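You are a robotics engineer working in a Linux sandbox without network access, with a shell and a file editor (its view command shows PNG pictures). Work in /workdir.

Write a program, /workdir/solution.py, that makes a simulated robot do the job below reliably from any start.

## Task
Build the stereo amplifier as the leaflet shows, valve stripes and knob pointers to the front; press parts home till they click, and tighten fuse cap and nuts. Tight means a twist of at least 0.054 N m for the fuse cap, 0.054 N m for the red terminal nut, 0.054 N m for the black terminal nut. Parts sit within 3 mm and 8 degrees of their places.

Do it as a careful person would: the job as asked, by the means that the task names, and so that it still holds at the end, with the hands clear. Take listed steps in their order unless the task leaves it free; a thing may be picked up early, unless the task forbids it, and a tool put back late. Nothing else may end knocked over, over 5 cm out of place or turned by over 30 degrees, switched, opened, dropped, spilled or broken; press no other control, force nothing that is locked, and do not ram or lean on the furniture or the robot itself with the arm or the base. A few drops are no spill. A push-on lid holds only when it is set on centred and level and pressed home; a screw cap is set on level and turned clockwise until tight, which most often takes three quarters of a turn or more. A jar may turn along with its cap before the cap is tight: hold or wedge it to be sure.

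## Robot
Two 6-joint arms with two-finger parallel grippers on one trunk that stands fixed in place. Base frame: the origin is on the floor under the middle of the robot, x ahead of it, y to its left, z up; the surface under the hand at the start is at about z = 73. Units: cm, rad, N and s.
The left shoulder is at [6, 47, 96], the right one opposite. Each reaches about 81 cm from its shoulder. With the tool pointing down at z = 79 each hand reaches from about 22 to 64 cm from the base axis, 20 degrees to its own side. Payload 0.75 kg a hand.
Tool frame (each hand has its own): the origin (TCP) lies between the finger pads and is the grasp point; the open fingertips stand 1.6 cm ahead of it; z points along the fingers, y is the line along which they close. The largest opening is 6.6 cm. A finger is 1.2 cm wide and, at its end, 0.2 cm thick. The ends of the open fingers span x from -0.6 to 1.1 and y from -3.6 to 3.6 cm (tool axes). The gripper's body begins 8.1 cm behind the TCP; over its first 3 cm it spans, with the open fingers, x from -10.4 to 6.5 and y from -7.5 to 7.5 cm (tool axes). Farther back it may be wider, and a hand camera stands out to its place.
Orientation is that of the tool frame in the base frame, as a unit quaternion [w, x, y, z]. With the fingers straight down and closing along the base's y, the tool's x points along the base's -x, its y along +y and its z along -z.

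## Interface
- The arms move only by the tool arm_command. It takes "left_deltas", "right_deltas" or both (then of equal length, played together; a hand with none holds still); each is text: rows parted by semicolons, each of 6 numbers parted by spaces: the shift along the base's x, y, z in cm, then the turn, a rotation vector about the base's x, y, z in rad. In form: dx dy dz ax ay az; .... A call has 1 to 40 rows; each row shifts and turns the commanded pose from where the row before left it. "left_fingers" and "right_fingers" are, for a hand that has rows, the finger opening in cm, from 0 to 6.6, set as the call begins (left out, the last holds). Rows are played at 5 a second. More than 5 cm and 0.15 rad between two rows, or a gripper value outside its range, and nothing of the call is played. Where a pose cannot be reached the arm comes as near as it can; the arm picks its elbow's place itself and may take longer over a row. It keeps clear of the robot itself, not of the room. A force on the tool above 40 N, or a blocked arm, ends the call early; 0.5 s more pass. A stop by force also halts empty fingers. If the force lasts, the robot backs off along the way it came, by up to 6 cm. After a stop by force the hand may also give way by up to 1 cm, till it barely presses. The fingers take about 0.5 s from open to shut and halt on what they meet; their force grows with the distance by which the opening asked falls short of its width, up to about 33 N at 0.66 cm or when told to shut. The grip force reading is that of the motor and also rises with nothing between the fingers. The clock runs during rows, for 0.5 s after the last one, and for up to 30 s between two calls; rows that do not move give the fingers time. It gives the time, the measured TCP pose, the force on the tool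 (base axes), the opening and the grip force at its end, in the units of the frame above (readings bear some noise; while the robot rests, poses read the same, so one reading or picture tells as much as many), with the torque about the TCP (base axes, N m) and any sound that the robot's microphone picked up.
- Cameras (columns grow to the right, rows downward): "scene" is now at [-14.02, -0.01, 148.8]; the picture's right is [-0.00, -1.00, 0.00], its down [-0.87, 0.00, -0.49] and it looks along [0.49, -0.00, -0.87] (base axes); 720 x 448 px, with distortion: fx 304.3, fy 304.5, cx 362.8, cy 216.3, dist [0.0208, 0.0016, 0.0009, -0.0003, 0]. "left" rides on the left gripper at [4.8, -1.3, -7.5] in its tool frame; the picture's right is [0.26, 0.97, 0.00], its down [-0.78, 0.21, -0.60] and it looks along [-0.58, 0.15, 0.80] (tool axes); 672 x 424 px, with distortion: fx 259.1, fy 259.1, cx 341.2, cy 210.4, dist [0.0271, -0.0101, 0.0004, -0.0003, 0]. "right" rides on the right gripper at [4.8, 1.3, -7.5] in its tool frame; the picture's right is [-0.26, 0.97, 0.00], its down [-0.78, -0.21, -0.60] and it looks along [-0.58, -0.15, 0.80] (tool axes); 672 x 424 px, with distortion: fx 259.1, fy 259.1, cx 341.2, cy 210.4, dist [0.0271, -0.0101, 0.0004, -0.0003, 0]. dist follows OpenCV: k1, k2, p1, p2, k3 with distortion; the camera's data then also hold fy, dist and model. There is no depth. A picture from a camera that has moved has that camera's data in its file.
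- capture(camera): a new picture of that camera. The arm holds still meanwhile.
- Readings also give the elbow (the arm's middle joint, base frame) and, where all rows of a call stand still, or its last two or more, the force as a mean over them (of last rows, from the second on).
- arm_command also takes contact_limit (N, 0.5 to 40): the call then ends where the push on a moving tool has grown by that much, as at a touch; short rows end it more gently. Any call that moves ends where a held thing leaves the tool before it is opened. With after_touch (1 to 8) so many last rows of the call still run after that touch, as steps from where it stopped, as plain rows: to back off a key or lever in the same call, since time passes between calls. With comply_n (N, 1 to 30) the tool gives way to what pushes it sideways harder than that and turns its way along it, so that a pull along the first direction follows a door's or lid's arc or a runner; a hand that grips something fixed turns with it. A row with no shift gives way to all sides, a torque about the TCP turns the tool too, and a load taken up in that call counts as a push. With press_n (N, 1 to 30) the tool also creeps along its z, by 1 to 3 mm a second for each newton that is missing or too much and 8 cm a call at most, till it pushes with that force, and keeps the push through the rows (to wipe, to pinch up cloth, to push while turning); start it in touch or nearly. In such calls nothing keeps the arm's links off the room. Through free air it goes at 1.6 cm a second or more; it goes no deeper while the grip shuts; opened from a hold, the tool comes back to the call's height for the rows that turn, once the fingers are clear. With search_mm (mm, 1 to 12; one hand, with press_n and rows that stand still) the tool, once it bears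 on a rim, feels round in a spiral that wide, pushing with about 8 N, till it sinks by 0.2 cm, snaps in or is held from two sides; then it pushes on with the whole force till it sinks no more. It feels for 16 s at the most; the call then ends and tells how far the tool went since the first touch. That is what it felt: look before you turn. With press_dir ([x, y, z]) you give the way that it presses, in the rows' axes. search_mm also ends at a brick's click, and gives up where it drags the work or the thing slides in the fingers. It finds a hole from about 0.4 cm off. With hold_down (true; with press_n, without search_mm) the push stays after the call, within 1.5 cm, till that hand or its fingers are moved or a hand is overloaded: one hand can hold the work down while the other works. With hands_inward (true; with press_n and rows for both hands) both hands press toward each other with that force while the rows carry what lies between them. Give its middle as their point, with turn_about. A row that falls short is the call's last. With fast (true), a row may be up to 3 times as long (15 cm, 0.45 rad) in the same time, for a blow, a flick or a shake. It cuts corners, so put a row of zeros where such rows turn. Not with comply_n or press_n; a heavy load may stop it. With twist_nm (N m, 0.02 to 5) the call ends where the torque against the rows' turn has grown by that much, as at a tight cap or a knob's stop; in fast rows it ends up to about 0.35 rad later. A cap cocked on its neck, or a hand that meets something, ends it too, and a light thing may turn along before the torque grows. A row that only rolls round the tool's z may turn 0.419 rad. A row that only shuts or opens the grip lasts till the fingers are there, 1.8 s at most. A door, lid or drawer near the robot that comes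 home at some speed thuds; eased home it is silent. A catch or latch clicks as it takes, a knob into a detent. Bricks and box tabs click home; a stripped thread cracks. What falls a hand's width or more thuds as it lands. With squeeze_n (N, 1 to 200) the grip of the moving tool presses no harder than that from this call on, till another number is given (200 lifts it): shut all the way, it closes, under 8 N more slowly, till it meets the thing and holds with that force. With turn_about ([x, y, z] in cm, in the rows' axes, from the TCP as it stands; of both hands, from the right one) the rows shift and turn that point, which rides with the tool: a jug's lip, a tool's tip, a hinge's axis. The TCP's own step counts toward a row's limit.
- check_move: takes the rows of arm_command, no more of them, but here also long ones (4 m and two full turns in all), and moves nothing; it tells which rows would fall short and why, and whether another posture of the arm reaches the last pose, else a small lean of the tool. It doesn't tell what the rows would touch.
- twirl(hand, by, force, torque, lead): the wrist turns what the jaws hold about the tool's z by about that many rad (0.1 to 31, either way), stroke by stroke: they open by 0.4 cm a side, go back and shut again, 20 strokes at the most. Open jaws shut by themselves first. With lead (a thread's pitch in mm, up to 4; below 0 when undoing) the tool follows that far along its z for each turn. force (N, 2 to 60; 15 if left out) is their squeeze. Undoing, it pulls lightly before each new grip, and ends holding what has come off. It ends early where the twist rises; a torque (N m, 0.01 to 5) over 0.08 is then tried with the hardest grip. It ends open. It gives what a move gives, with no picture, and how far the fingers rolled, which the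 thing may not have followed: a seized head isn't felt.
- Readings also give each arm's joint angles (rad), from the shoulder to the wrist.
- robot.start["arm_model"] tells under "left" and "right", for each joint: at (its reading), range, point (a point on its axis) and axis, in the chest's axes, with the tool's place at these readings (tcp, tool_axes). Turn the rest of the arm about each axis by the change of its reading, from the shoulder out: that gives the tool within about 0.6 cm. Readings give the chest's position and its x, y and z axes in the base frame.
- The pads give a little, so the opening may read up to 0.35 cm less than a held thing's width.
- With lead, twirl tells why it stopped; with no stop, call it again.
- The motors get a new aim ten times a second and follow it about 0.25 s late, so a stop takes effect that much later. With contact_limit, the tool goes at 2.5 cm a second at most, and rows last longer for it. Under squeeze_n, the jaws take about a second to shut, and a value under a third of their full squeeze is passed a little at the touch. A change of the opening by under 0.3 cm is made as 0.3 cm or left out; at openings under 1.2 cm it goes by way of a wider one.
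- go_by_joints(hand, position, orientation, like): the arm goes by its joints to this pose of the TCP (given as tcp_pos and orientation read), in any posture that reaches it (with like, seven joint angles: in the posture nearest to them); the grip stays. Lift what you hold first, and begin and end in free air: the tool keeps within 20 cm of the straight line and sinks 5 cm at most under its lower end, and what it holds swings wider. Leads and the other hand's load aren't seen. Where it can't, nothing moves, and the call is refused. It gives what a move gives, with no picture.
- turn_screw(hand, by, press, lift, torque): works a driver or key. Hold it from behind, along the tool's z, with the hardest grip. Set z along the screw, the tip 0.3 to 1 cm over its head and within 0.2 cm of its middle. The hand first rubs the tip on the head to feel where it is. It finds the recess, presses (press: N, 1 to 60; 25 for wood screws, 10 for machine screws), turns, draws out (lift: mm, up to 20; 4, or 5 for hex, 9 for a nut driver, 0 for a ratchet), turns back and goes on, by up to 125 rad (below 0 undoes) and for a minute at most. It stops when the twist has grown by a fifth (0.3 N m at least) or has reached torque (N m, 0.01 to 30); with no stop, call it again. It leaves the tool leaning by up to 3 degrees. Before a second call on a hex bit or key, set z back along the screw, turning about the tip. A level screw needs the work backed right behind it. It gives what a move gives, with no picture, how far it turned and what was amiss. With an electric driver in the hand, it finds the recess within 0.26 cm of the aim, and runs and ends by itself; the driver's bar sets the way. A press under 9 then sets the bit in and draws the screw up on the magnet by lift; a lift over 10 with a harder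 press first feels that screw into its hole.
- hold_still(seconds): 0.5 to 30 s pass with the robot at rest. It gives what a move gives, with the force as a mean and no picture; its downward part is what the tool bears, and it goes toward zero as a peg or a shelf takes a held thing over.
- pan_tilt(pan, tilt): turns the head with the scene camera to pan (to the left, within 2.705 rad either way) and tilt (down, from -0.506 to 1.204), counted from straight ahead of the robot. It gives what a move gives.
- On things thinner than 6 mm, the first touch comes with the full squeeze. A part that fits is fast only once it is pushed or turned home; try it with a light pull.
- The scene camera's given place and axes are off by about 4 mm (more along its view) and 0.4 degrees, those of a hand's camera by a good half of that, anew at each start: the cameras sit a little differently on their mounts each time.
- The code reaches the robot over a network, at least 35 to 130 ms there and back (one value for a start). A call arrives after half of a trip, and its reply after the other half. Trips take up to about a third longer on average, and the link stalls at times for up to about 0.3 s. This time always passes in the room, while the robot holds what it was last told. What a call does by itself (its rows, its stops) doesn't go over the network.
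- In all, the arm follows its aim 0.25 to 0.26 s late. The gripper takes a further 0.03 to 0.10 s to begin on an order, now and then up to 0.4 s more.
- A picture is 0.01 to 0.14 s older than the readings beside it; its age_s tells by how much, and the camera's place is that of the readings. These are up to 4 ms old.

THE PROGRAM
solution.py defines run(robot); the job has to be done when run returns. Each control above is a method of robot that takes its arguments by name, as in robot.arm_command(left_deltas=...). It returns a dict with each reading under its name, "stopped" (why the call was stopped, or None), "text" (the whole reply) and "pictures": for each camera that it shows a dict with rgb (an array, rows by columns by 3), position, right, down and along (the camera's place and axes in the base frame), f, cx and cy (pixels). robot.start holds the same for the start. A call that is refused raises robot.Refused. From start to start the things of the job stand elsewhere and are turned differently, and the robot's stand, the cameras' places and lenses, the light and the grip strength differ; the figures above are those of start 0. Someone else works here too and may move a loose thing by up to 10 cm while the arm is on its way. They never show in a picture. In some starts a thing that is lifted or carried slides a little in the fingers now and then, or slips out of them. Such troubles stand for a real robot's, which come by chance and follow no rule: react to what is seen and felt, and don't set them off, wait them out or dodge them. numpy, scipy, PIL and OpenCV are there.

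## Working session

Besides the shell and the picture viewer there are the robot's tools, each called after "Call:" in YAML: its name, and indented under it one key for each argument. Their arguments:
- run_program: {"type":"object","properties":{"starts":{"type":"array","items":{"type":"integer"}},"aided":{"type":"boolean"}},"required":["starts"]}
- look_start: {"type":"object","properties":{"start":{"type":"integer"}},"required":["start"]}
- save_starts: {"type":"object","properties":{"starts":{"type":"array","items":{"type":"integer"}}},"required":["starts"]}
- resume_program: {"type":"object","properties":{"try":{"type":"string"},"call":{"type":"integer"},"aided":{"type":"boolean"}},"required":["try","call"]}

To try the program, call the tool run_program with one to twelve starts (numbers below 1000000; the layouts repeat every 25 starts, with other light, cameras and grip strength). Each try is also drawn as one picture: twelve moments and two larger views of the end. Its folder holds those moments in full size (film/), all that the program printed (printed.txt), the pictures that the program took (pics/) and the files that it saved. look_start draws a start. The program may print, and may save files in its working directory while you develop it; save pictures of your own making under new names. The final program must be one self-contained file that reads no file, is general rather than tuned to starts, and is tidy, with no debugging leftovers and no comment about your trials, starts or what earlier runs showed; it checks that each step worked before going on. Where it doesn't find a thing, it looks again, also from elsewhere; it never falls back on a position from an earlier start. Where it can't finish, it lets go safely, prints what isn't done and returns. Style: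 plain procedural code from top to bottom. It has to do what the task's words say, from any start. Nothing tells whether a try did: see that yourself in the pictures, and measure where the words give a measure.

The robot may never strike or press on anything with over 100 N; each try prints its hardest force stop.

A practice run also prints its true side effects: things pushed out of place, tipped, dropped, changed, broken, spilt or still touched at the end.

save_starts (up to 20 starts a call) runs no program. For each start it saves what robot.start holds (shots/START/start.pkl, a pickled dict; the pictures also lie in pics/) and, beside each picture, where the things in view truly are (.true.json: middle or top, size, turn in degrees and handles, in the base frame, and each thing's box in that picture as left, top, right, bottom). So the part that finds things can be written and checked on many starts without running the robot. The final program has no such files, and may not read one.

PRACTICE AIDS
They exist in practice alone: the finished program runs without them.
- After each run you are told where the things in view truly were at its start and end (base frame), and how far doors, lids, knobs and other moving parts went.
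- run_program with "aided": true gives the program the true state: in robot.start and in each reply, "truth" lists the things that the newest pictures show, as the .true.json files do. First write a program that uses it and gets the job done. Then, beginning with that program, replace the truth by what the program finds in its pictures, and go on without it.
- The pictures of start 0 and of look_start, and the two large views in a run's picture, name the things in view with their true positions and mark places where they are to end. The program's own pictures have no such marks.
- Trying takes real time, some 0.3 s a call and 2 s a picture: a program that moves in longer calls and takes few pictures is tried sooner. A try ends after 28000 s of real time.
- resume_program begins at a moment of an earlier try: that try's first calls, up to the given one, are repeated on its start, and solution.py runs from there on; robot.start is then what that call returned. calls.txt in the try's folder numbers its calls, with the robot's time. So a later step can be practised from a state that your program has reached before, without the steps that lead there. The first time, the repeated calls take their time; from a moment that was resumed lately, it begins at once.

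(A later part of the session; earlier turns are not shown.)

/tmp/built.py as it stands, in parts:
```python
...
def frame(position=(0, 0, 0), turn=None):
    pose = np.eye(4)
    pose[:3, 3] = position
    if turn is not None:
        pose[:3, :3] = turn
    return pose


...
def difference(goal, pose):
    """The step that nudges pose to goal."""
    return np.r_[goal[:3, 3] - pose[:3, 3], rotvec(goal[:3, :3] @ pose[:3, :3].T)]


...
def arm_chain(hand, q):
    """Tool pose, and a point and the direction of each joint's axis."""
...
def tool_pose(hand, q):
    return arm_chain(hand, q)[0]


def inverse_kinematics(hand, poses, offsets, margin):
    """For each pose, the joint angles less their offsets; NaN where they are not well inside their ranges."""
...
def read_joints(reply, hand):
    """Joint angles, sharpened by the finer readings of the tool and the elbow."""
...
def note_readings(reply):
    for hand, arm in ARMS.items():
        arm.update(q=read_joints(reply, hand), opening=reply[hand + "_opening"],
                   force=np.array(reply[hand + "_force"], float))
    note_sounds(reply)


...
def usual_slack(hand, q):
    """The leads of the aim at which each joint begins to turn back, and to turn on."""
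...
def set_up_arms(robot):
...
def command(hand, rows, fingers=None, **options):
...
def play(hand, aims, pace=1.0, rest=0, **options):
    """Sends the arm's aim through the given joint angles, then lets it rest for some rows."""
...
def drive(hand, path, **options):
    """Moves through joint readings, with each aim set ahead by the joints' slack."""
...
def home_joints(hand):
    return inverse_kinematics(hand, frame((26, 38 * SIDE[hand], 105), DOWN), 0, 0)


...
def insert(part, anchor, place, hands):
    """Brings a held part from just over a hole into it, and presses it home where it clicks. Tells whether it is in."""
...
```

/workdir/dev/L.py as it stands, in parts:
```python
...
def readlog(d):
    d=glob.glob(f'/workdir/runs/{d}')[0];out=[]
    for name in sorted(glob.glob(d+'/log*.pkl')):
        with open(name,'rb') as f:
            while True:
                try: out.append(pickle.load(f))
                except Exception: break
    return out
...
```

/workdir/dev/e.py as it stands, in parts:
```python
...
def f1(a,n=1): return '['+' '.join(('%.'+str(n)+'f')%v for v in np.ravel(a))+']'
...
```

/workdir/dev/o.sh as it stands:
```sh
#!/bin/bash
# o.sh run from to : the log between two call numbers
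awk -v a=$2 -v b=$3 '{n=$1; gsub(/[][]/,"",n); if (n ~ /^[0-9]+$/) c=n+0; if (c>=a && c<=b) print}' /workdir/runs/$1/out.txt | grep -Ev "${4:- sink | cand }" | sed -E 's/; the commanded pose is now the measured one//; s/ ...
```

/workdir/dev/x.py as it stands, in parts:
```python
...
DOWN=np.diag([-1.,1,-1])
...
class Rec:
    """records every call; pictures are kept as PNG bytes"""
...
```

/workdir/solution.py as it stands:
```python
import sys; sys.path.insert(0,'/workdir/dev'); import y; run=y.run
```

```bash
cd /workdir; dev/o.sh 027_start17 253 319 " cand | sink | push | hover | held " ; cat > /tmp/a.py <<'E'
import sys;sys.path.insert(0,'/workdir/dev')
from L import *
log=readlog('027_start17')
for e in log:
    if 180<e[0]<225 or 318<e[0]<460:
        for t in (e[3].get('truth') or []):
            if t['name']=='small driver valve' and t['centre'][1]>-20: print(e[0],t['centre'],t['yaw'],t['tilt'],end=' | ')
print()
# aim from torque
A=[];B=[]
for r in ('027_start17','027_start15','027_start19'):
  log=[e for e in readlog(r) if e[1] in('arm_command','capture') and 'left_force' in e[3]]
  for a,b in zip(log,log[1:]):
    k=b[2]
    if b[1]!='arm_command' or len(k)>1 or b[3]['stopped'] or a[3]['stopped'] or 'reach' in b[3]['text']: continue
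    h=list(k)[0].split('_')[0];rows=np.array([list(map(float,x.split())) for x in k[h+'_deltas'].split(';')])
    d=rows.sum(0)
    if np.abs(rows[:,3:]).sum()>0 or np.linalg.norm(d[:3])>1.2: continue
    qa,qb=read_joints(a[3],h),read_joints(b[3],h)
    def tau(r,q):
        T,P,X_=arm_chain(h,q);return np.cross(X_,T[:3,3]-P)@r[h+'_force']/100+X_@r[h+'_torque']
    aim=qa+usual_slack(h,qa).mean(0)
    T,P,X_=arm_chain(h,aim);J=np.c_[np.cross(X_,T[:3,3]-P),X_].T
    dl=np.linalg.solve(J,d)-(qb-qa)-(usual_slack(h,qb).mean(0)-usual_slack(h,qa).mean(0))
    A.append(tau(b[3],qb)-tau(a[3],qa));B.append(dl)
A=np.array(A);B=np.array(B);g=-(A*B).sum(0)/(A*A).sum(0);print(len(A),g*1e3,'sd',B.std(0)*1e3,'res',np.median(np.abs(B+A*g),0)*1.5e3)
E
python /tmp/a.py;  grep -h -B1 "heard: snap" /dev/null; python - <<'E'
import glob,re
o=[]
for f in sorted(glob.glob('/workdir/runs/0[12][01789]*/out.txt')):
    L=open(f).read().split('\n');name=''
    for i,l in enumerate(L):
        if l.startswith('=='): name=l
        if 'small' in name and 'heard: snap' in l and ' push ' in L[i-1]: o.append(float(L[i-1].split('[')[1].split(']')[0].split()[2]))
print(sorted(o))
E
```

```text
  253 SEARCH 8 views reach 14 missing []
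  257 inspect [255, 257] [0.69 0.68] d [17.8 -37.0 -0.1] [151 74 61] [0.53 8.35] [-4.6 9.9 1.0] t90 y115 TRUE [-4.4 9.6 1.0] yaw -154.0 tilt 90
  259 inspect [255, 257, 259] [0.69 0.68 0.63] d [-0.1 0.0 -0.1] [-0 1 -0] [0.52 2.04] [-4.6 9.9 1.0] t90 y115 TRUE [-4.4 9.6 1.0] yaw -154.0 tilt 90
  261 inspect [255, 257, 259, 261] [0.69 0.68 0.63 0.53] d [0.1 -0.0 0.0] [-1 1 0] [0.52 3.64] [-4.6 9.9 1.0] t90 y116 TRUE [-4.4 9.6 1.0] yaw -154.0 tilt 90
  263 inspect [255, 257, 259, 261, 263] [0.69 0.68 0.63 0.53 0.63] d [0.2 0.2 0.2] [-10 22 0] [0.57 1.43] [-4.6 9.9 1.0] t90 y116 TRUE [-4.4 9.6 1.0] yaw -154.0 tilt 90
  263 plan left pitch 90 h 1.4 w 2.08 rest [-12.5 12.4 -4.2] 19.6
  265 before [265] [0.69] d [-0.0 -0.0 -0.1] [-0 -0 -0] [0.53]
  275 grip [-0.04 0.03 -0.12] 1.96
INJECT 10
  301 inspect [298, 301] [0.57 0.63] d [0.1 -1.0 0.8] [-153 -88 2] [0.55 7.53] [-14.7 11.0 -4.2] t89 y42 TRUE [-14.4 11.2 -4.2] yaw -59.0 tilt 90
  303 inspect [298, 301, 303] [0.57 0.63 0.65] d [-0.1 0.6 0.3] [27 15 0] [0.57 5.38] [-14.7 11.0 -4.2] t89 y31 TRUE [-14.4 11.2 -4.2] yaw -59.0 tilt 90
  305 inspect [298, 301, 303, 305] [0.57 0.63 0.65 0.56] d [-0.0 -0.1 -0.1] [-27 -16 0] [0.52 13.87] [-14.7 11.0 -4.2] t90 y37 TRUE [-14.4 11.2 -4.2] yaw -59.0 tilt 90
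  307 inspect [298, 301, 303, 305, 307] [0.57 0.63 0.65 0.56 0.60] d [-0.1 0.0 0.0] [0 0 0] [0.49 0.93] [-14.7 11.0 -4.2] t90 y34 TRUE [-14.4 11.2 -4.2] yaw -59.0 tilt 90
  307 plan left pitch 60 h 1.2 w 2.08 last 3.2
  309 before [309] [0.52] d [-0.5 -0.3 -0.0] [-0 0 0] [0.49]
  315 grip [0.01 -0.02 0.03] 1.93
INJECT -10
184 [50.8, 5.4, 85.0] -98.0 1 | 185 [50.8, 5.4, 85.0] -98.0 1 | 186 [50.8, 5.4, 85.0] -98.0 1 | 187 [50.8, 5.4, 85.0] -98.0 1 | 188 [50.8, 5.3, 83.7] -98.0 0 | 189 [50.8, 5.3, 83.7] -98.0 0 | 190 [50.8, 5.3, 83.7] -98.0 0 | 191 [50.8, 5.4, 83.6] -98.0 0 | 192 [50.8, 5.3, 83.2] -98.0 0 | 193 [50.8, 5.4, 83.1] -98.0 0 | 194 [50.8, 5.4, 83.0] -98.0 0 | 195 [50.8, 5.3, 83.0] -98.0 0 | 196 [50.8, 5.3, 83.0] -98.0 0 | 197 [50.8, 5.3, 83.0] -98.0 0 | 198 [50.8, 5.3, 82.9] -98.0 0 | 199 [50.7, 5.2, 82.9] -98.0 2 | 200 [50.7, 5.2, 82.9] -95.0 3 | 201 [50.6, 5.1, 82.8] -91.0 6 | 202 [50.6, 5.0, 82.7] -88.0 7 | 203 [50.6, 5.0, 82.7] -87.0 7 | 204 [50.6, 5.0, 82.7] -88.0 7 | 205 [50.6, 5.0, 82.7] -88.0 7 | 206 [50.6, 5.0, 82.7] -88.0 7 | 207 [50.6, 5.1, 83.0] -88.0 2 | 208 [50.6, 5.1, 83.0] -88.0 3 | 209 [50.5, 4.8, 82.6] -89.0 14 | 210 [50.5, 4.8, 82.6] -89.0 14 | 211 [49.0, 9.6, 80.2] -153.0 90 | 212 [49.0, 9.6, 80.2] -153.0 90 | 213 [49.0, 9.6, 80.2] -153.0 90 | 214 [49.0, 9.6, 80.2] -153.0 90 | 215 [49.0, 9.6, 80.2] -154.0 90 | 216 [49.0, 9.6, 80.2] -154.0 90 | 217 [49.0, 9.6, 80.2] -154.0 90 | 218 [49.0, 9.6, 80.2] -154.0 90 | 219 [49.0, 9.6, 80.2] -154.0 90 | 220 [49.0, 9.6, 80.2] -154.0 90 | 221 [49.0, 9.6, 80.2] -154.0 90 | 222 [49.0, 9.6, 80.2] -154.0 90 | 223 [49.0, 9.6, 80.2] -154.0 90 | 224 [49.0, 9.6, 80.2] -154.0 90 | 319 [38.8, 11.2, 78.4] -60.0 89 | 320 [51.2, 5.2, 85.3] 88.0 1 | 321 [51.2, 5.2, 85.3] 88.0 1 | 322 [51.2, 5.2, 85.3] 88.0 1 | 323 [51.2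, 5.2, 85.3] 88.0 1 | 324 [50.8, 5.5, 83.6] 88.0 1 | 325 [50.8, 5.5, 83.6] 88.0 1 | 326 [50.8, 5.5, 83.6] 88.0 1 | 327 [50.8, 5.2, 83.4] 88.0 1 | 328 [50.7, 5.1, 83.4] 88.0 1 | 329 [50.7, 5.3, 83.2] 87.0 1 | 330 [50.7, 5.3, 83.1] 88.0 1 | 331 [50.8, 5.3, 83.1] 88.0 1 | 332 [50.8, 5.2, 83.0] 88.0 1 | 333 [50.8, 5.2, 83.0] 87.0 1 | 334 [50.8, 5.2, 83.0] 87.0 1 | 335 [50.8, 5.2, 83.0] 87.0 1 | 336 [50.8, 5.2, 83.0] 88.0 1 | 337 [50.8, 5.3, 82.9] 87.0 0 | 338 [50.9, 5.3, 82.9] 91.0 1 | 339 [50.9, 5.3, 82.9] 95.0 1 | 340 [50.8, 5.3, 82.9] 99.0 1 | 341 [50.9, 5.3, 82.9] 87.0 1 | 342 [50.8, 5.3, 82.9] 83.0 1 | 343 [50.8, 5.3, 82.9] 79.0 1 | 344 [50.8, 5.3, 82.9] 75.0 0 | 345 [50.8, 5.3, 82.9] 86.0 1 | 346 [51.2, 5.3, 82.8] 88.0 8 | 347 [51.2, 5.3, 82.8] 88.0 8 | 348 [51.2, 5.3, 82.8] 88.0 8 | 349 [51.2, 5.3, 82.8] 88.0 8 | 350 [51.2, 5.3, 82.9] 88.0 8 | 351 [51.2, 5.3, 82.9] 88.0 8 | 352 [51.2, 5.3, 82.9] 88.0 8 | 353 [51.2, 5.3, 82.9] 88.0 8 | 354 [51.2, 5.3, 82.9] 88.0 8 | 355 [51.2, 5.3, 82.9] 88.0 8 | 356 [51.2, 5.4, 83.0] 88.0 8 | 357 [51.2, 5.3, 83.2] 88.0 8 | 358 [51.2, 5.3, 83.5] 88.0 9 | 359 [51.2, 5.3, 83.9] 88.0 9 | 360 [51.3, 5.3, 84.8] 88.0 9 | 361 [51.3, 5.3, 84.8] 88.0 9 | 362 [51.3, 5.3, 84.8] 88.0 9 | 363 [50.7, 5.3, 83.5] 79.0 1 | 364 [50.7, 5.3, 83.5] 79.0 1 | 365 [50.7, 5.3, 83.5] 79.0 1 | 366 [50.7, 5.3, 83.3] 79.0 0 | 367 [50.6, 5.4, 83.1] 79.0 1 | 368 [50.8, 5.4, 83.1] 79.0 1 | 369 [50.8, 5.4, 83.0] 79.0 1 | 370 [50.8, 5.4, 83.0] 79.0 1 | 371 [50.8, 5.4, 83.0] 79.0 1 | 372 [50.8, 5.4, 82.9] 79.0 1 | 373 [50.8, 5.3, 82.9] 79.0 0 | 374 [50.8, 5.3, 82.9] 83.0 1 | 375 [50.8, 5.4, 82.9] 86.0 0 | 376 [50.8, 5.3, 82.9] 91.0 0 | 377 [50.8, 5.3, 82.9] 80.0 1 | 378 [50.8, 5.3, 82.9] 76.0 0 | 379 [50.8, 5.3, 82.9] 72.0 0 | 380 [50.8, 5.3, 82.9] 67.0 0 | 381 [50.8, 5.3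, 82.9] 78.0 1 | 382 [51.5, 4.3, 83.0] 80.0 7 | 383 [51.6, 4.2, 83.0] 80.0 7 | 384 [51.6, 4.2, 83.0] 80.0 7 | 385 [51.6, 4.3, 83.0] 80.0 7 | 386 [51.6, 4.3, 83.0] 80.0 7 | 387 [51.6, 4.3, 83.0] 80.0 7 | 388 [51.6, 4.2, 83.0] 80.0 7 | 389 [51.6, 4.2, 83.0] 80.0 7 | 390 [51.6, 4.2, 83.0] 80.0 7 | 391 [51.6, 4.2, 83.0] 80.0 7 | 392 [51.6, 4.2, 83.0] 80.0 7 | 393 [51.6, 4.2, 83.0] 80.0 7 | 394 [51.5, 4.4, 83.0] 80.0 7 | 395 [51.5, 4.4, 83.1] 80.0 8 | 396 [51.7, 4.1, 83.6] 80.0 8 | 397 [51.5, 4.4, 83.7] 80.0 8 | 398 [51.7, 4.1, 84.0] 80.0 8 | 399 [51.7, 4.1, 85.0] 80.0 7 | 400 [51.7, 4.1, 85.0] 80.0 7 | 401 [51.7, 4.1, 85.0] 80.0 7 | 402 [50.8, 5.4, 83.5] 91.0 1 | 403 [50.8, 5.4, 83.5] 91.0 1 | 404 [50.8, 5.4, 83.5] 91.0 1 | 405 [50.7, 5.3, 83.3] 91.0 1 | 406 [50.8, 5.2, 83.1] 91.0 1 | 407 [50.8, 5.2, 83.0] 91.0 1 | 408 [50.8, 5.2, 83.0] 91.0 1 | 409 [50.8, 5.2, 83.0] 91.0 1 | 410 [50.7, 5.2, 83.0] 91.0 1 | 411 [50.7, 5.2, 83.0] 91.0 1 | 412 [50.7, 5.2, 83.0] 91.0 1 | 413 [50.7, 5.2, 83.0] 91.0 1 | 414 [50.7, 5.2, 83.0] 91.0 1 | 415 [50.7, 5.2, 83.0] 91.0 1 | 416 [50.7, 5.2, 83.0] 91.0 1 | 417 [50.7, 5.2, 83.0] 91.0 1 | 418 [50.7, 5.2, 83.0] 91.0 1 | 419 [50.7, 5.2, 83.0] 91.0 1 | 420 [50.7, 5.2, 83.0] 91.0 1 | 421 [50.7, 5.2, 83.0] 91.0 1 | 422 [50.7, 5.3, 83.0] 91.0 1 | 423 [50.7, 5.3, 83.0] 91.0 1 | 424 [50.7, 5.3, 83.0] 91.0 1 | 425 [50.7, 5.3, 83.0] 91.0 1 | 426 [50.7, 5.3, 83.0] 91.0 1 | 427 [50.7, 5.3, 83.0] 91.0 1 | 428 [50.7, 5.3, 83.0] 91.0 1 | 429 [50.7, 5.3, 83.0] 91.0 1 | 430 [50.7, 5.3, 83.0] 91.0 1 | 431 [50.7, 5.3, 83.0] 91.0 2 | 432 [50.7, 5.3, 83.0] 91.0 2 | 433 [50.7, 5.3, 83.0] 91.0 2 | 434 [50.7, 5.3, 83.0] 91.0 2 | 435 [50.7, 5.3, 83.0] 91.0 2 | 436 [50.9, 5.3, 82.9] 91.0 2 | 437 [50.9, 5.4, 82.9] 95.0 3 | 438 [50.9, 5.4, 82.9] 99.0 2 | 439 [50.9, 5.4, 82.9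] 101.0 2 | 440 [50.9, 5.4, 82.9] 90.0 2 | 441 [50.9, 5.4, 82.9] 86.0 3 | 442 [50.9, 5.4, 82.9] 82.0 2 | 443 [50.9, 5.4, 82.9] 78.0 2 | 444 [50.9, 5.4, 82.9] 89.0 3 | 445 [51.0, 5.3, 82.9] 93.0 5 | 446 [51.0, 5.3, 82.9] 93.0 5 | 447 [51.0, 5.3, 82.9] 93.0 5 | 448 [51.0, 5.3, 82.9] 93.0 4 | 449 [51.0, 5.3, 82.9] 93.0 4 | 450 [51.0, 5.3, 82.9] 94.0 4 | 451 [51.0, 5.3, 82.9] 94.0 4 | 452 [51.0, 5.3, 82.9] 94.0 4 | 453 [51.0, 5.3, 82.9] 93.0 4 | 454 [51.0, 5.3, 82.9] 94.0 4 | 455 [51.0, 5.3, 82.9] 94.0 4 | 456 [51.0, 5.3, 82.9] 94.0 4 | 457 [51.0, 5.4, 83.0] 93.0 4 | 458 [50.9, 5.4, 83.1] 93.0 5 | 459 [51.1, 5.2, 83.6] 93.0 5 | 
600 [ 0.757 -0.766  2.968 -1.898 -0.822 -7.167] sd [2.612 6.31  8.113 2.828 4.    3.217] res [1.567 3.966 4.16  2.08  3.136 2.721]
[-0.1, 0.9, 1.0, 1.5, 1.8, 1.9, 2.6, 2.8, 3.3, 3.4, 3.4, 4.0, 4.1, 4.1, 4.3, 4.5, 4.5, 4.5, 4.8, 4.8, 5.9]
```

```bash
cd /workdir; cat > /tmp/a.py <<'E'
import sys;sys.path.insert(0,'/workdir/dev')
from L import *
A=[];B=[]
for r in ('027_start17','027_start15','027_start19'):
  log=[e for e in readlog(r) if e[1] in('arm_command',) and 'left_force' in e[3]]
  for a,b in zip(log,log[1:]):
    k=b[2]
    if b[1]!='arm_command' or len(k)>1 or b[3]['stopped'] or a[3]['stopped'] or 'reach' in b[3]['text']: continue
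    h=list(k)[0].split('_')[0];rows=np.array([list(map(float,x.split())) for x in k[h+'_deltas'].split(';')])
    d=rows.sum(0)
    if np.abs(rows[:,3:]).sum()>0 or np.linalg.norm(d[:3])>1.2: continue
    qa,qb=read_joints(a[3],h),read_joints(b[3],h)
    def tau(r,q):
        T,P,X_=arm_chain(h,q);return np.array([np.cross(X_,P[3]-P)@r[h+'_force']/100,np.cross(X_,T[:3,3]-P[3])@r[h+'_force']/100,X_@r[h+'_torque']])
    aim=qa+usual_slack(h,qa).mean(0)
    T,P,X_=arm_chain(h,aim);J=np.c_[np.cross(X_,T[:3,3]-P),X_].T
    dl=np.linalg.solve(J,d)-(qb-qa)-(usual_slack(h,qb).mean(0)-usual_slack(h,qa).mean(0))
    A.append(tau(b[3],qb)-tau(a[3],qa));B.append(dl)
A=np.array(A);B=np.array(B)
for j in range(6):
    M=A[:,:,j];w=np.ones(len(M))
    for i in range(8):
        g=np.linalg.lstsq(M*w[:,None],B[:,j]*w,rcond=1e-6)[0];r=B[:,j]-M@g;w=1/np.sqrt(1+(r/(2*np.median(np.abs(r))))**2)
    print(j,g*1e3,'sd %.2f res %.2f %.2f'%(B[:,j].std()*1e3,np.median(np.abs(r))*1.5e3,r.std()*1e3),M.std(0))
E
python /tmp/a.py
```

```text
0 [-0.957  0.198  6.242] sd 2.61 res 1.39 2.43 [0.431 0.684 0.084]
1 [-2.577  2.922  9.569] sd 6.31 res 2.95 3.92 [0.857 1.37  0.162]
2 [-4.248 -1.987 -2.158] sd 8.11 res 4.13 4.33 [1.107 1.37  0.162]
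3 [  0.      0.845 -21.212] sd 2.83 res 2.01 2.53 [0.    0.313 0.055]
4 [  0.     -0.188 -17.624] sd 4.00 res 2.53 2.80 [0.    1.49  0.178]
5 [0.    0.    8.572] sd 3.22 res 2.71 3.20 [0.    0.    0.042]
```

```bash
cd /workdir; for r in runs/021* runs/020*; do grep -h -B2 -A3 " feel " $r/out.txt | grep -Ev "the (left|right)|heard" | cut -c1-75; done | head -70
```

```text
## context 8
Run 022: octal key tolerance +-5 deg (blocked at h 1.21-1.31 when yaw is wrong; 1.36+ when off sideways); small valve about +-4. Rack yaw estimates mostly within 1 deg, small valve sometimes 6-27 deg off. logs now chunked (log*.pkl).
    693 push [0.9 -0.8 13.4] [-0.2 -0.3 0.1] 17 F [5 -5 18]
    694 feel [-0.5 0.0 1.5] [-0.0 0.0 0.1] 6 F [3 -2 7]
    695 sink [-0.5 0.0 1.5] [-0.0 0.0 0.1] 6 F [2 -2 7]
    696 push [-0.4 0.0 1.6] [-0.0 0.0 0.1] 14 F [-2 1 14]
    697 push [-0.4 0.3 1.4] [0.0 -0.0 0.1] 20 F [-1 2 20]
--
    1169 push [0.2 0.0 6.0] [-0.2 -0.3 -0.2] 12 F [2 4 12]
    1170 feel [1.5 2.1 3.8] [-1.8 0.1 -1.1] 4 F [13 22 5]
    1171 sink [1.5 2.2 3.7] [-1.7 0.1 -1.2] 5 F [11 20 6]
    1172 sink [1.5 2.2 3.7] [-1.7 0.1 -1.2] 6 F [10 17 7]
    1173 push [0.5 0.9 4.2] [0.2 -0.3 -0.7] 4 F [14 25 5]
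--
    1206 push [-0.8 -1.2 5.8] [-0.0 0.2 0.3] 9 F [-1 -6 9]
    1207 feel [0.9 0.1 3.9] [-1.7 1.5 -0.5] 4 F [2 9 5]
    1208 sink [0.9 -0.0 4.0] [-1.7 1.5 -0.5] 5 F [-0 9 6]
    1209 sink [0.8 -0.0 4.1] [-1.8 1.5 -0.5] 6 F [-7 -10 5]
    1210 push [0.7 -0.2 4.2] [0.2 0.3 -0.2] 5 F [8 22 6]
--
    1247 push [-0.5 -0.6 6.5] [-0.1 0.3 -0.2] 13 F [-1 3 13]
    1248 feel [-2.4 -1.3 2.2] [0.2 0.8 0.5] 6 F [0 0 6]
    1249 sink [-1.3 -0.1 2.7] [0.6 0.5 0.4] 3 F [-0 0 3]
    1250 sink [-1.1 0.1 2.8] [0.8 0.4 0.2] 3 F [-0 2 2]
    1251 sink [-1.0 0.2 2.5] [0.9 0.2 0.3] 5 F [1 1 5]
--
    1308 push [0.3 -0.4 5.5] [0.1 -0.0 0.2] 9 F [4 6 9]
    1309 feel [-0.6 -0.9 4.0] [-2.4 0.3 -4.8] 6 F [6 -2 6]
    1310 sink [-0.6 -0.9 4.0] [-2.3 0.4 -5.0] 9 F [6 -3 8]
    1311 push [-0.5 -0.3 0.3] [0.1 0.6 -1.0] 11 F [7 6 11]
    1188 push [-0.2 0.3 10.3] [0.3 0.3 0.1] 13 F [-1 3 13]
    1189 feel [-0.7 1.5 2.9] [-0.8 0.5 0.1] 2 F [-4 2 2]
    1190 sink [-0.7 1.6 2.8] [-0.8 0.3 -0.1] 1 F [7 -2 1]
    1191 sink [-0.6 1.5 2.9] [-0.8 0.3 -0.1] 2 F [8 -3 2]
    1192 sink [-0.6 1.6 2.8] [-1.0 0.4 0.0] 3 F [6 -0 4]
--
    1418 push [-1.2 0.2 6.2] [-0.2 0.1 -0.1] 11 F [-2 -2 10]
    1419 feel [-1.9 -0.8 1.4] [-2.7 1.3 3.2] 12 F [-13 -20 11]
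    1420 sink [-1.5 -0.3 1.2] [-2.7 1.3 3.2] 15 F [-7 -14 14]
    1421 push [0.7 3.2 -0.0] [-0.3 -0.5 0.5] 15 F [6 -1 15]
    1422 push [0.6 3.2 -0.1] [-0.1 -0.7 0.3] 16 F [5 -0 16]
--
    1474 push [0.7 0.5 5.8] [0.2 -0.3 -0.2] 11 F [3 3 12]
    1475 feel [0.8 0.7 2.3] [-0.3 0.4 0.2] 6 F [-7 -5 5]
    1476 sink [0.7 0.6 2.4] [-0.3 0.4 0.2] 7 F [-3 1 7]
    1477 push [1.1 0.8 2.2] [0.3 -0.1 -0.2] 12 F [9 7 13]
    1478 push [0.9 0.6 1.8] [0.3 -0.2 -0.4] 12 F [6 7 13]
--
    1541 push [-1.3 -0.5 4.8] [-0.4 0.1 0.3] 11 F [6 5 11]
    1542 feel [1.8 0.4 3.0] [-1.8 2.6 0.4] 12 F [-3 7 12]
    1543 sink [2.0 0.5 2.9] [-1.8 2.5 0.5] 13 F [-5 5 13]
    1544 push [2.7 0.5 2.8] [0.2 -0.1 0.3] 11 F [1 10 12]
    1545 push [2.4 0.6 2.8] [0.5 -0.5 0.5] 11 F [0 10 12]
--
    1601 push [-0.6 -0.0 5.3] [0.0 -0.0 0.4] 11 F [-2 -3 10]
    1602 feel [-0.0 -0.6 3.2] [0.3 0.8 -1.4] 4 F [-1 -0 4]
    1603 sink [0.2 -0.6 3.0] [0.1 0.9 -1.5] 8 F [-3 -4 7]
    1604 push [0.7 -0.4 2.8] [-0.4 -0.2 0.1] 12 F [5 9 13]
    1605 push [0.6 -0.5 2.6] [-0.3 -0.1 0.2] 15 F [12 14 17]
--
    1877 push [0.3 -1.0 12.9] [-0.3 -0.1 -0.2] 12 F [4 -6 12]
    1878 feel [1.4 -2.3 11.0] [0.9 1.0 -0.1] 6 F [15 -15 8]
    1879 sink [1.3 -2.3 11.0] [0.8 0.9 -0.1] 8 F [14 -16 9]
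    1880 push [0.1 -1.2 11.3] [0.0 -0.1 -0.6] 6 F [15 -13 8]
    1881 feel [2.7 -5.1 9.1] [0.0 0.7 -1.2] 9 F [-16 12 8]
    1882 sink [2.9 -5.4 9.2] [-0.1 0.8 -1.1] 10 F [-16 11 10]
    1883 push [2.8 -4.3 9.1] [-0.7 -0.1 -0.4] 7 F [12 -17 8]
    1884 feel [3.9 -5.5 7.4] [-0.1 0.2 -0.7] 10 F [-17 11 9]
    1885 sink [4.1 -5.8 7.3] [-0.2 0.2 -0.7] 12 F [-16 10 11]
    1886 push [4.6 -6.9 7.0] [-1.3 0.4 0.2] 9 F [7 -12 10]
    1887 feel [2.1 -2.9 6.1] [-1.0 -0.9 0.7] 10 F [-12 8 10]
    1888 sink [2.4 -3.2 5.8] [-1.0 -0.9 0.6] 11 F [-13 11 10]
```

```bash
cd /workdir; grep -l go_by_joints runs/*/solution.py dev/*.py; grep -h "since the first touch" -m3 -r runs/027_start17/out.txt | cut -c1-200; grep -h "changed by as much" runs/027_start17/out.txt | head -1
```

```text
runs/016_start1/solution.py
runs/016_start2/solution.py
runs/016_start3/solution.py
runs/016_start6/solution.py
runs/016_start7/solution.py
runs/016_start8/solution.py
runs/017_start5/solution.py
dev/hist.py
dev/main16.py
   [346] ['the left tool went since the first touch: [0.28, -0.03, -0.06]']
   [382] ['the left tool went since the first touch: [0.62, -1.01, 0.19]']
   [445] ['the left tool went since the first touch: [0.09, -0.13, 0.01]']
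   [347] ["stopped in row 3 (left hand): the force on the tool changed by as much as was asked; the commanded pose now lies on the row's line, as far along as the tool got"]
```

```bash
cd /workdir; grep -n -B8 -A6 go_by_joints runs/017_start5/solution.py | head -50; grep -i -E "joints|refus" runs/017_start5/calls.txt runs/017_start5/out.txt runs/017_start5/printed.txt runs/016_start1/calls.txt 2>/dev/null| cut -c1-220 | head -12
```

```text
1-import sys; sys.path.insert(0,'/workdir/dev')
2-from e import *
3-def run(robot):
4-    sys.stdout=open('out.txt','w',1);R=Rec(robot);set_up_arms(R);h='left';a=ARMS[h]
5-    drive('right',[home_joints('right')])
6-    q=np.array([.764,.45,1.011,.231,1.137,2.3]);T=tool_pose(h,q)
7:    note_readings(R.go_by_joints(hand=h,position=T[:3,3].tolist(),orientation=np.roll(Rotation.from_matrix(T[:3,:3]).as_quat(),1).tolist()));a['aim']=q
8-    def step(j,d,mode):
9-        q0=fq(R.last,h);aim=a['aim'].copy();aim[j]+=d*1e-3;T=tool_pose(h,aim)
10-        rows=[difference(T,tool_pose(h,a['aim']))];a['aim']=aim
11-        if mode==1: rows+=[np.r_[0,0,.05,0,0,0],np.r_[0,0,-.05,0,0,0]]*4
12-        if mode==2: rows+=[np.r_[0,0,0,T[:3,2]*.03],np.r_[0,0,0,-T[:3,2]*.03]]
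13-        o=(fq(command(h,rows+[STILL]*2),h)-q0)*1e3;return '%.1f'%o[j]+'(%.0f)'%np.abs(np.delete(o,[j,5])).max()
runs/017_start5/calls.txt:2 3.1 s go_by_joints
runs/016_start1/calls.txt:63 158.0 s go_by_joints
runs/016_start1/calls.txt:64 159.0 s go_by_joints
```

```bash
cd /workdir; cat > solution.py <<'E'
import sys; sys.path.insert(0,'/workdir/dev')
from e import *
def run(robot):
    sys.stdout=open('out.txt','w',1);R=Rec(robot);set_up_arms(R);h='left';a=ARMS[h]
    drive('right',[home_joints('right')])
    A=inverse_kinematics(h,frame((42,20,95),rot(-.4*Y)@DOWN),0,0);B=A+np.array([.05,-.08,.08,.06,.06,.06])
    drive(h,[A],rest=2);aimA=a['aim'].copy();aimB=aimA+B-A
    def test(tag):
        play(h,[aimB],pace=.3,rest=3);print(tag,'at B',f1((a['q']-B)*1e3),f1(10*difference(tool_pose(h,a['q']),tool_pose(h,B))[:3]));play(h,[aimA],pace=.3,rest=3)
    test('base');test('base')
    for mode in (0,0,1,1,2,2,3):
        command(h,[np.r_[np.random.uniform(-.3,.3,3),0,0,0],STILL]);q=a['q'].copy();t=R.t;want=q+usual_slack(h,q).mean(0)
        if mode<2:
            T=tool_pose(h,want if mode==0 else q)
            note_readings(R.go_by_joints(hand=h,position=T[:3,3].tolist(),orientation=np.roll(Rotation.from_matrix(T[:3,:3]).as_quat(),1).tolist()))
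        elif mode==2: command(h,[np.r_[0,0,0,0,0,.004]]*8,twist_nm=.02)
        else: note_readings(R.hold_still(seconds=.5))
        print(mode,'moved',f1(10*difference(tool_pose(h,a['q']),tool_pose(h,q))[:3]),'t %.1f'%(R.t-t),f1((want-q)*1e3));a['aim']=want;test(mode)
E
```

```text
(no output)
```

Call:
run_program:
  starts: [4]
  aided: true

```text
start 4: the program ran to its end; ended at 56 s after 34 calls; force stops 0; side effects: none; picture: runs/028_start4/film.png
truly, at the start (base frame, cm): cartridge fuse middle [55.7, -35.5, 75.6], turned -90.0 degrees; output valve middle [55.7, 39.0, 78.9], turned -115.0 degrees; rectifier valve middle [55.7, 24.0, 79.4], turned -70.0 degrees; output valve middle [55.7, 31.5, 78.9], turned -55.0 degrees; small driver valve middle [55.7, -23.0, 77.3], turned -75.0 degrees; valve shield middle [34.8, -9.9, 75.4], turned -137.0 degrees; smoothing capacitor middle [35.4, 4.4, 75.5], turned 72.0 degrees; output transformer middle [46.5, 44.5, 76.6], turned 90.0 degrees; pointer knob middle [36.6, 32.0, 75.0], turned 175.0 degrees; small driver valve middle [55.7, -29.5, 77.3], turned -120.0 degrees; valve shield middle [35.2, -19.5, 75.4], turned -57.0 degrees; smoothing capacitor middle [44.9, 22.1, 75.5], turned -69.0 degrees; output transformer middle [64.4, -40.7, 76.3], turned 0.0 degrees; pointer knob middle [37.7, 25.5, 75.0], turned -145.0 degrees; red terminal nut middle [51.4, -34.0, 74.8], turned 66.0 degrees; black terminal nut middle [34.0, -48.1, 73.8], turned 135.0 degrees
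truly, at the end (base frame, cm): cartridge fuse middle [55.7, -35.5, 75.6], turned -90.0 degrees; output valve middle [55.7, 39.0, 78.9], turned -115.0 degrees; rectifier valve middle [55.7, 24.0, 79.4], turned -70.0 degrees; output valve middle [55.7, 31.5, 78.9], turned -55.0 degrees; small driver valve middle [55.7, -23.0, 77.3], turned -75.0 degrees; valve shield middle [34.8, -9.9, 75.4], turned -137.0 degrees; smoothing capacitor middle [35.4, 4.4, 75.5], turned 72.0 degrees; output transformer middle [46.5, 44.5, 76.6], turned 90.0 degrees; pointer knob middle [36.6, 32.0, 75.0], turned 175.0 degrees; small driver valve middle [55.7, -29.5, 77.3], turned -120.0 degrees; valve shield middle [35.2, -19.5, 75.4], turned -57.0 degrees; smoothing capacitor middle [44.9, 22.1, 75.5], turned -69.0 degrees; output transformer middle [64.4, -40.7, 76.3], turned 0.0 degrees; pointer knob middle [37.7, 25.5, 75.0], turned -145.0 degrees; red terminal nut middle [51.4, -34.0, 74.8], turned 66.0 degrees; black terminal nut middle [34.0, -48.1, 73.8], turned 135.0 degrees
```

```bash
cd /workdir; cut -c1-200 runs/028_start4/out.txt
```

```text
base at B [-4.2 13.6 -0.7 -12.0 -12.0 2.7] [4.0 0.5 -4.4]
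base at B [-3.3 8.9 1.4 -12.9 -8.9 3.7] [3.2 1.2 -3.2]
0 moved [0.2 -0.3 0.3] t 0.8 [0.0 -17.8 -9.3 -1.4 -1.4 0.0]
0 at B [-1.2 16.3 -0.0 -11.0 -9.8 2.7] [2.7 -0.0 -5.9]
0 moved [0.2 -0.1 0.2] t 0.8 [0.0 -17.8 -9.3 -1.4 -1.4 0.0]
0 at B [0.5 16.7 -9.5 -9.4 -2.9 2.7] [3.2 -1.7 -3.3]
1 moved [-0.2 -0.0 -0.9] t 0.8 [0.0 -17.9 -9.3 -1.4 -1.4 0.0]
1 at B [-5.8 34.9 9.5 -1.9 -12.8 -8.3] [0.8 2.4 -16.8]
1 moved [-0.1 -0.1 -1.5] t 0.8 [0.0 -17.9 -9.1 -1.4 -1.2 0.0]
1 at B [-3.5 38.7 -2.1 1.3 -2.6 -10.3] [1.1 0.5 -15.2]
2 moved [1.0 2.0 0.1] t 2.5 [0.0 -18.0 -9.2 -1.4 -1.3 0.0]
2 at B [-4.4 33.1 2.7 -17.0 -5.6 36.7] [3.1 3.1 -13.5]
2 moved [2.9 -0.5 -0.1] t 2.6 [0.0 -18.0 -9.1 -1.5 -1.2 0.0]
2 at B [1.8 40.4 -16.0 -19.9 3.0 36.7] [4.7 -1.3 -10.8]
3 moved [0.0 0.0 0.0] t 1.1 [0.0 -18.3 -9.3 -1.5 -1.3 0.0]
3 at B [-5.6 33.0 -2.1 -11.1 -7.2 -6.3] [3.8 1.5 -12.2]
```

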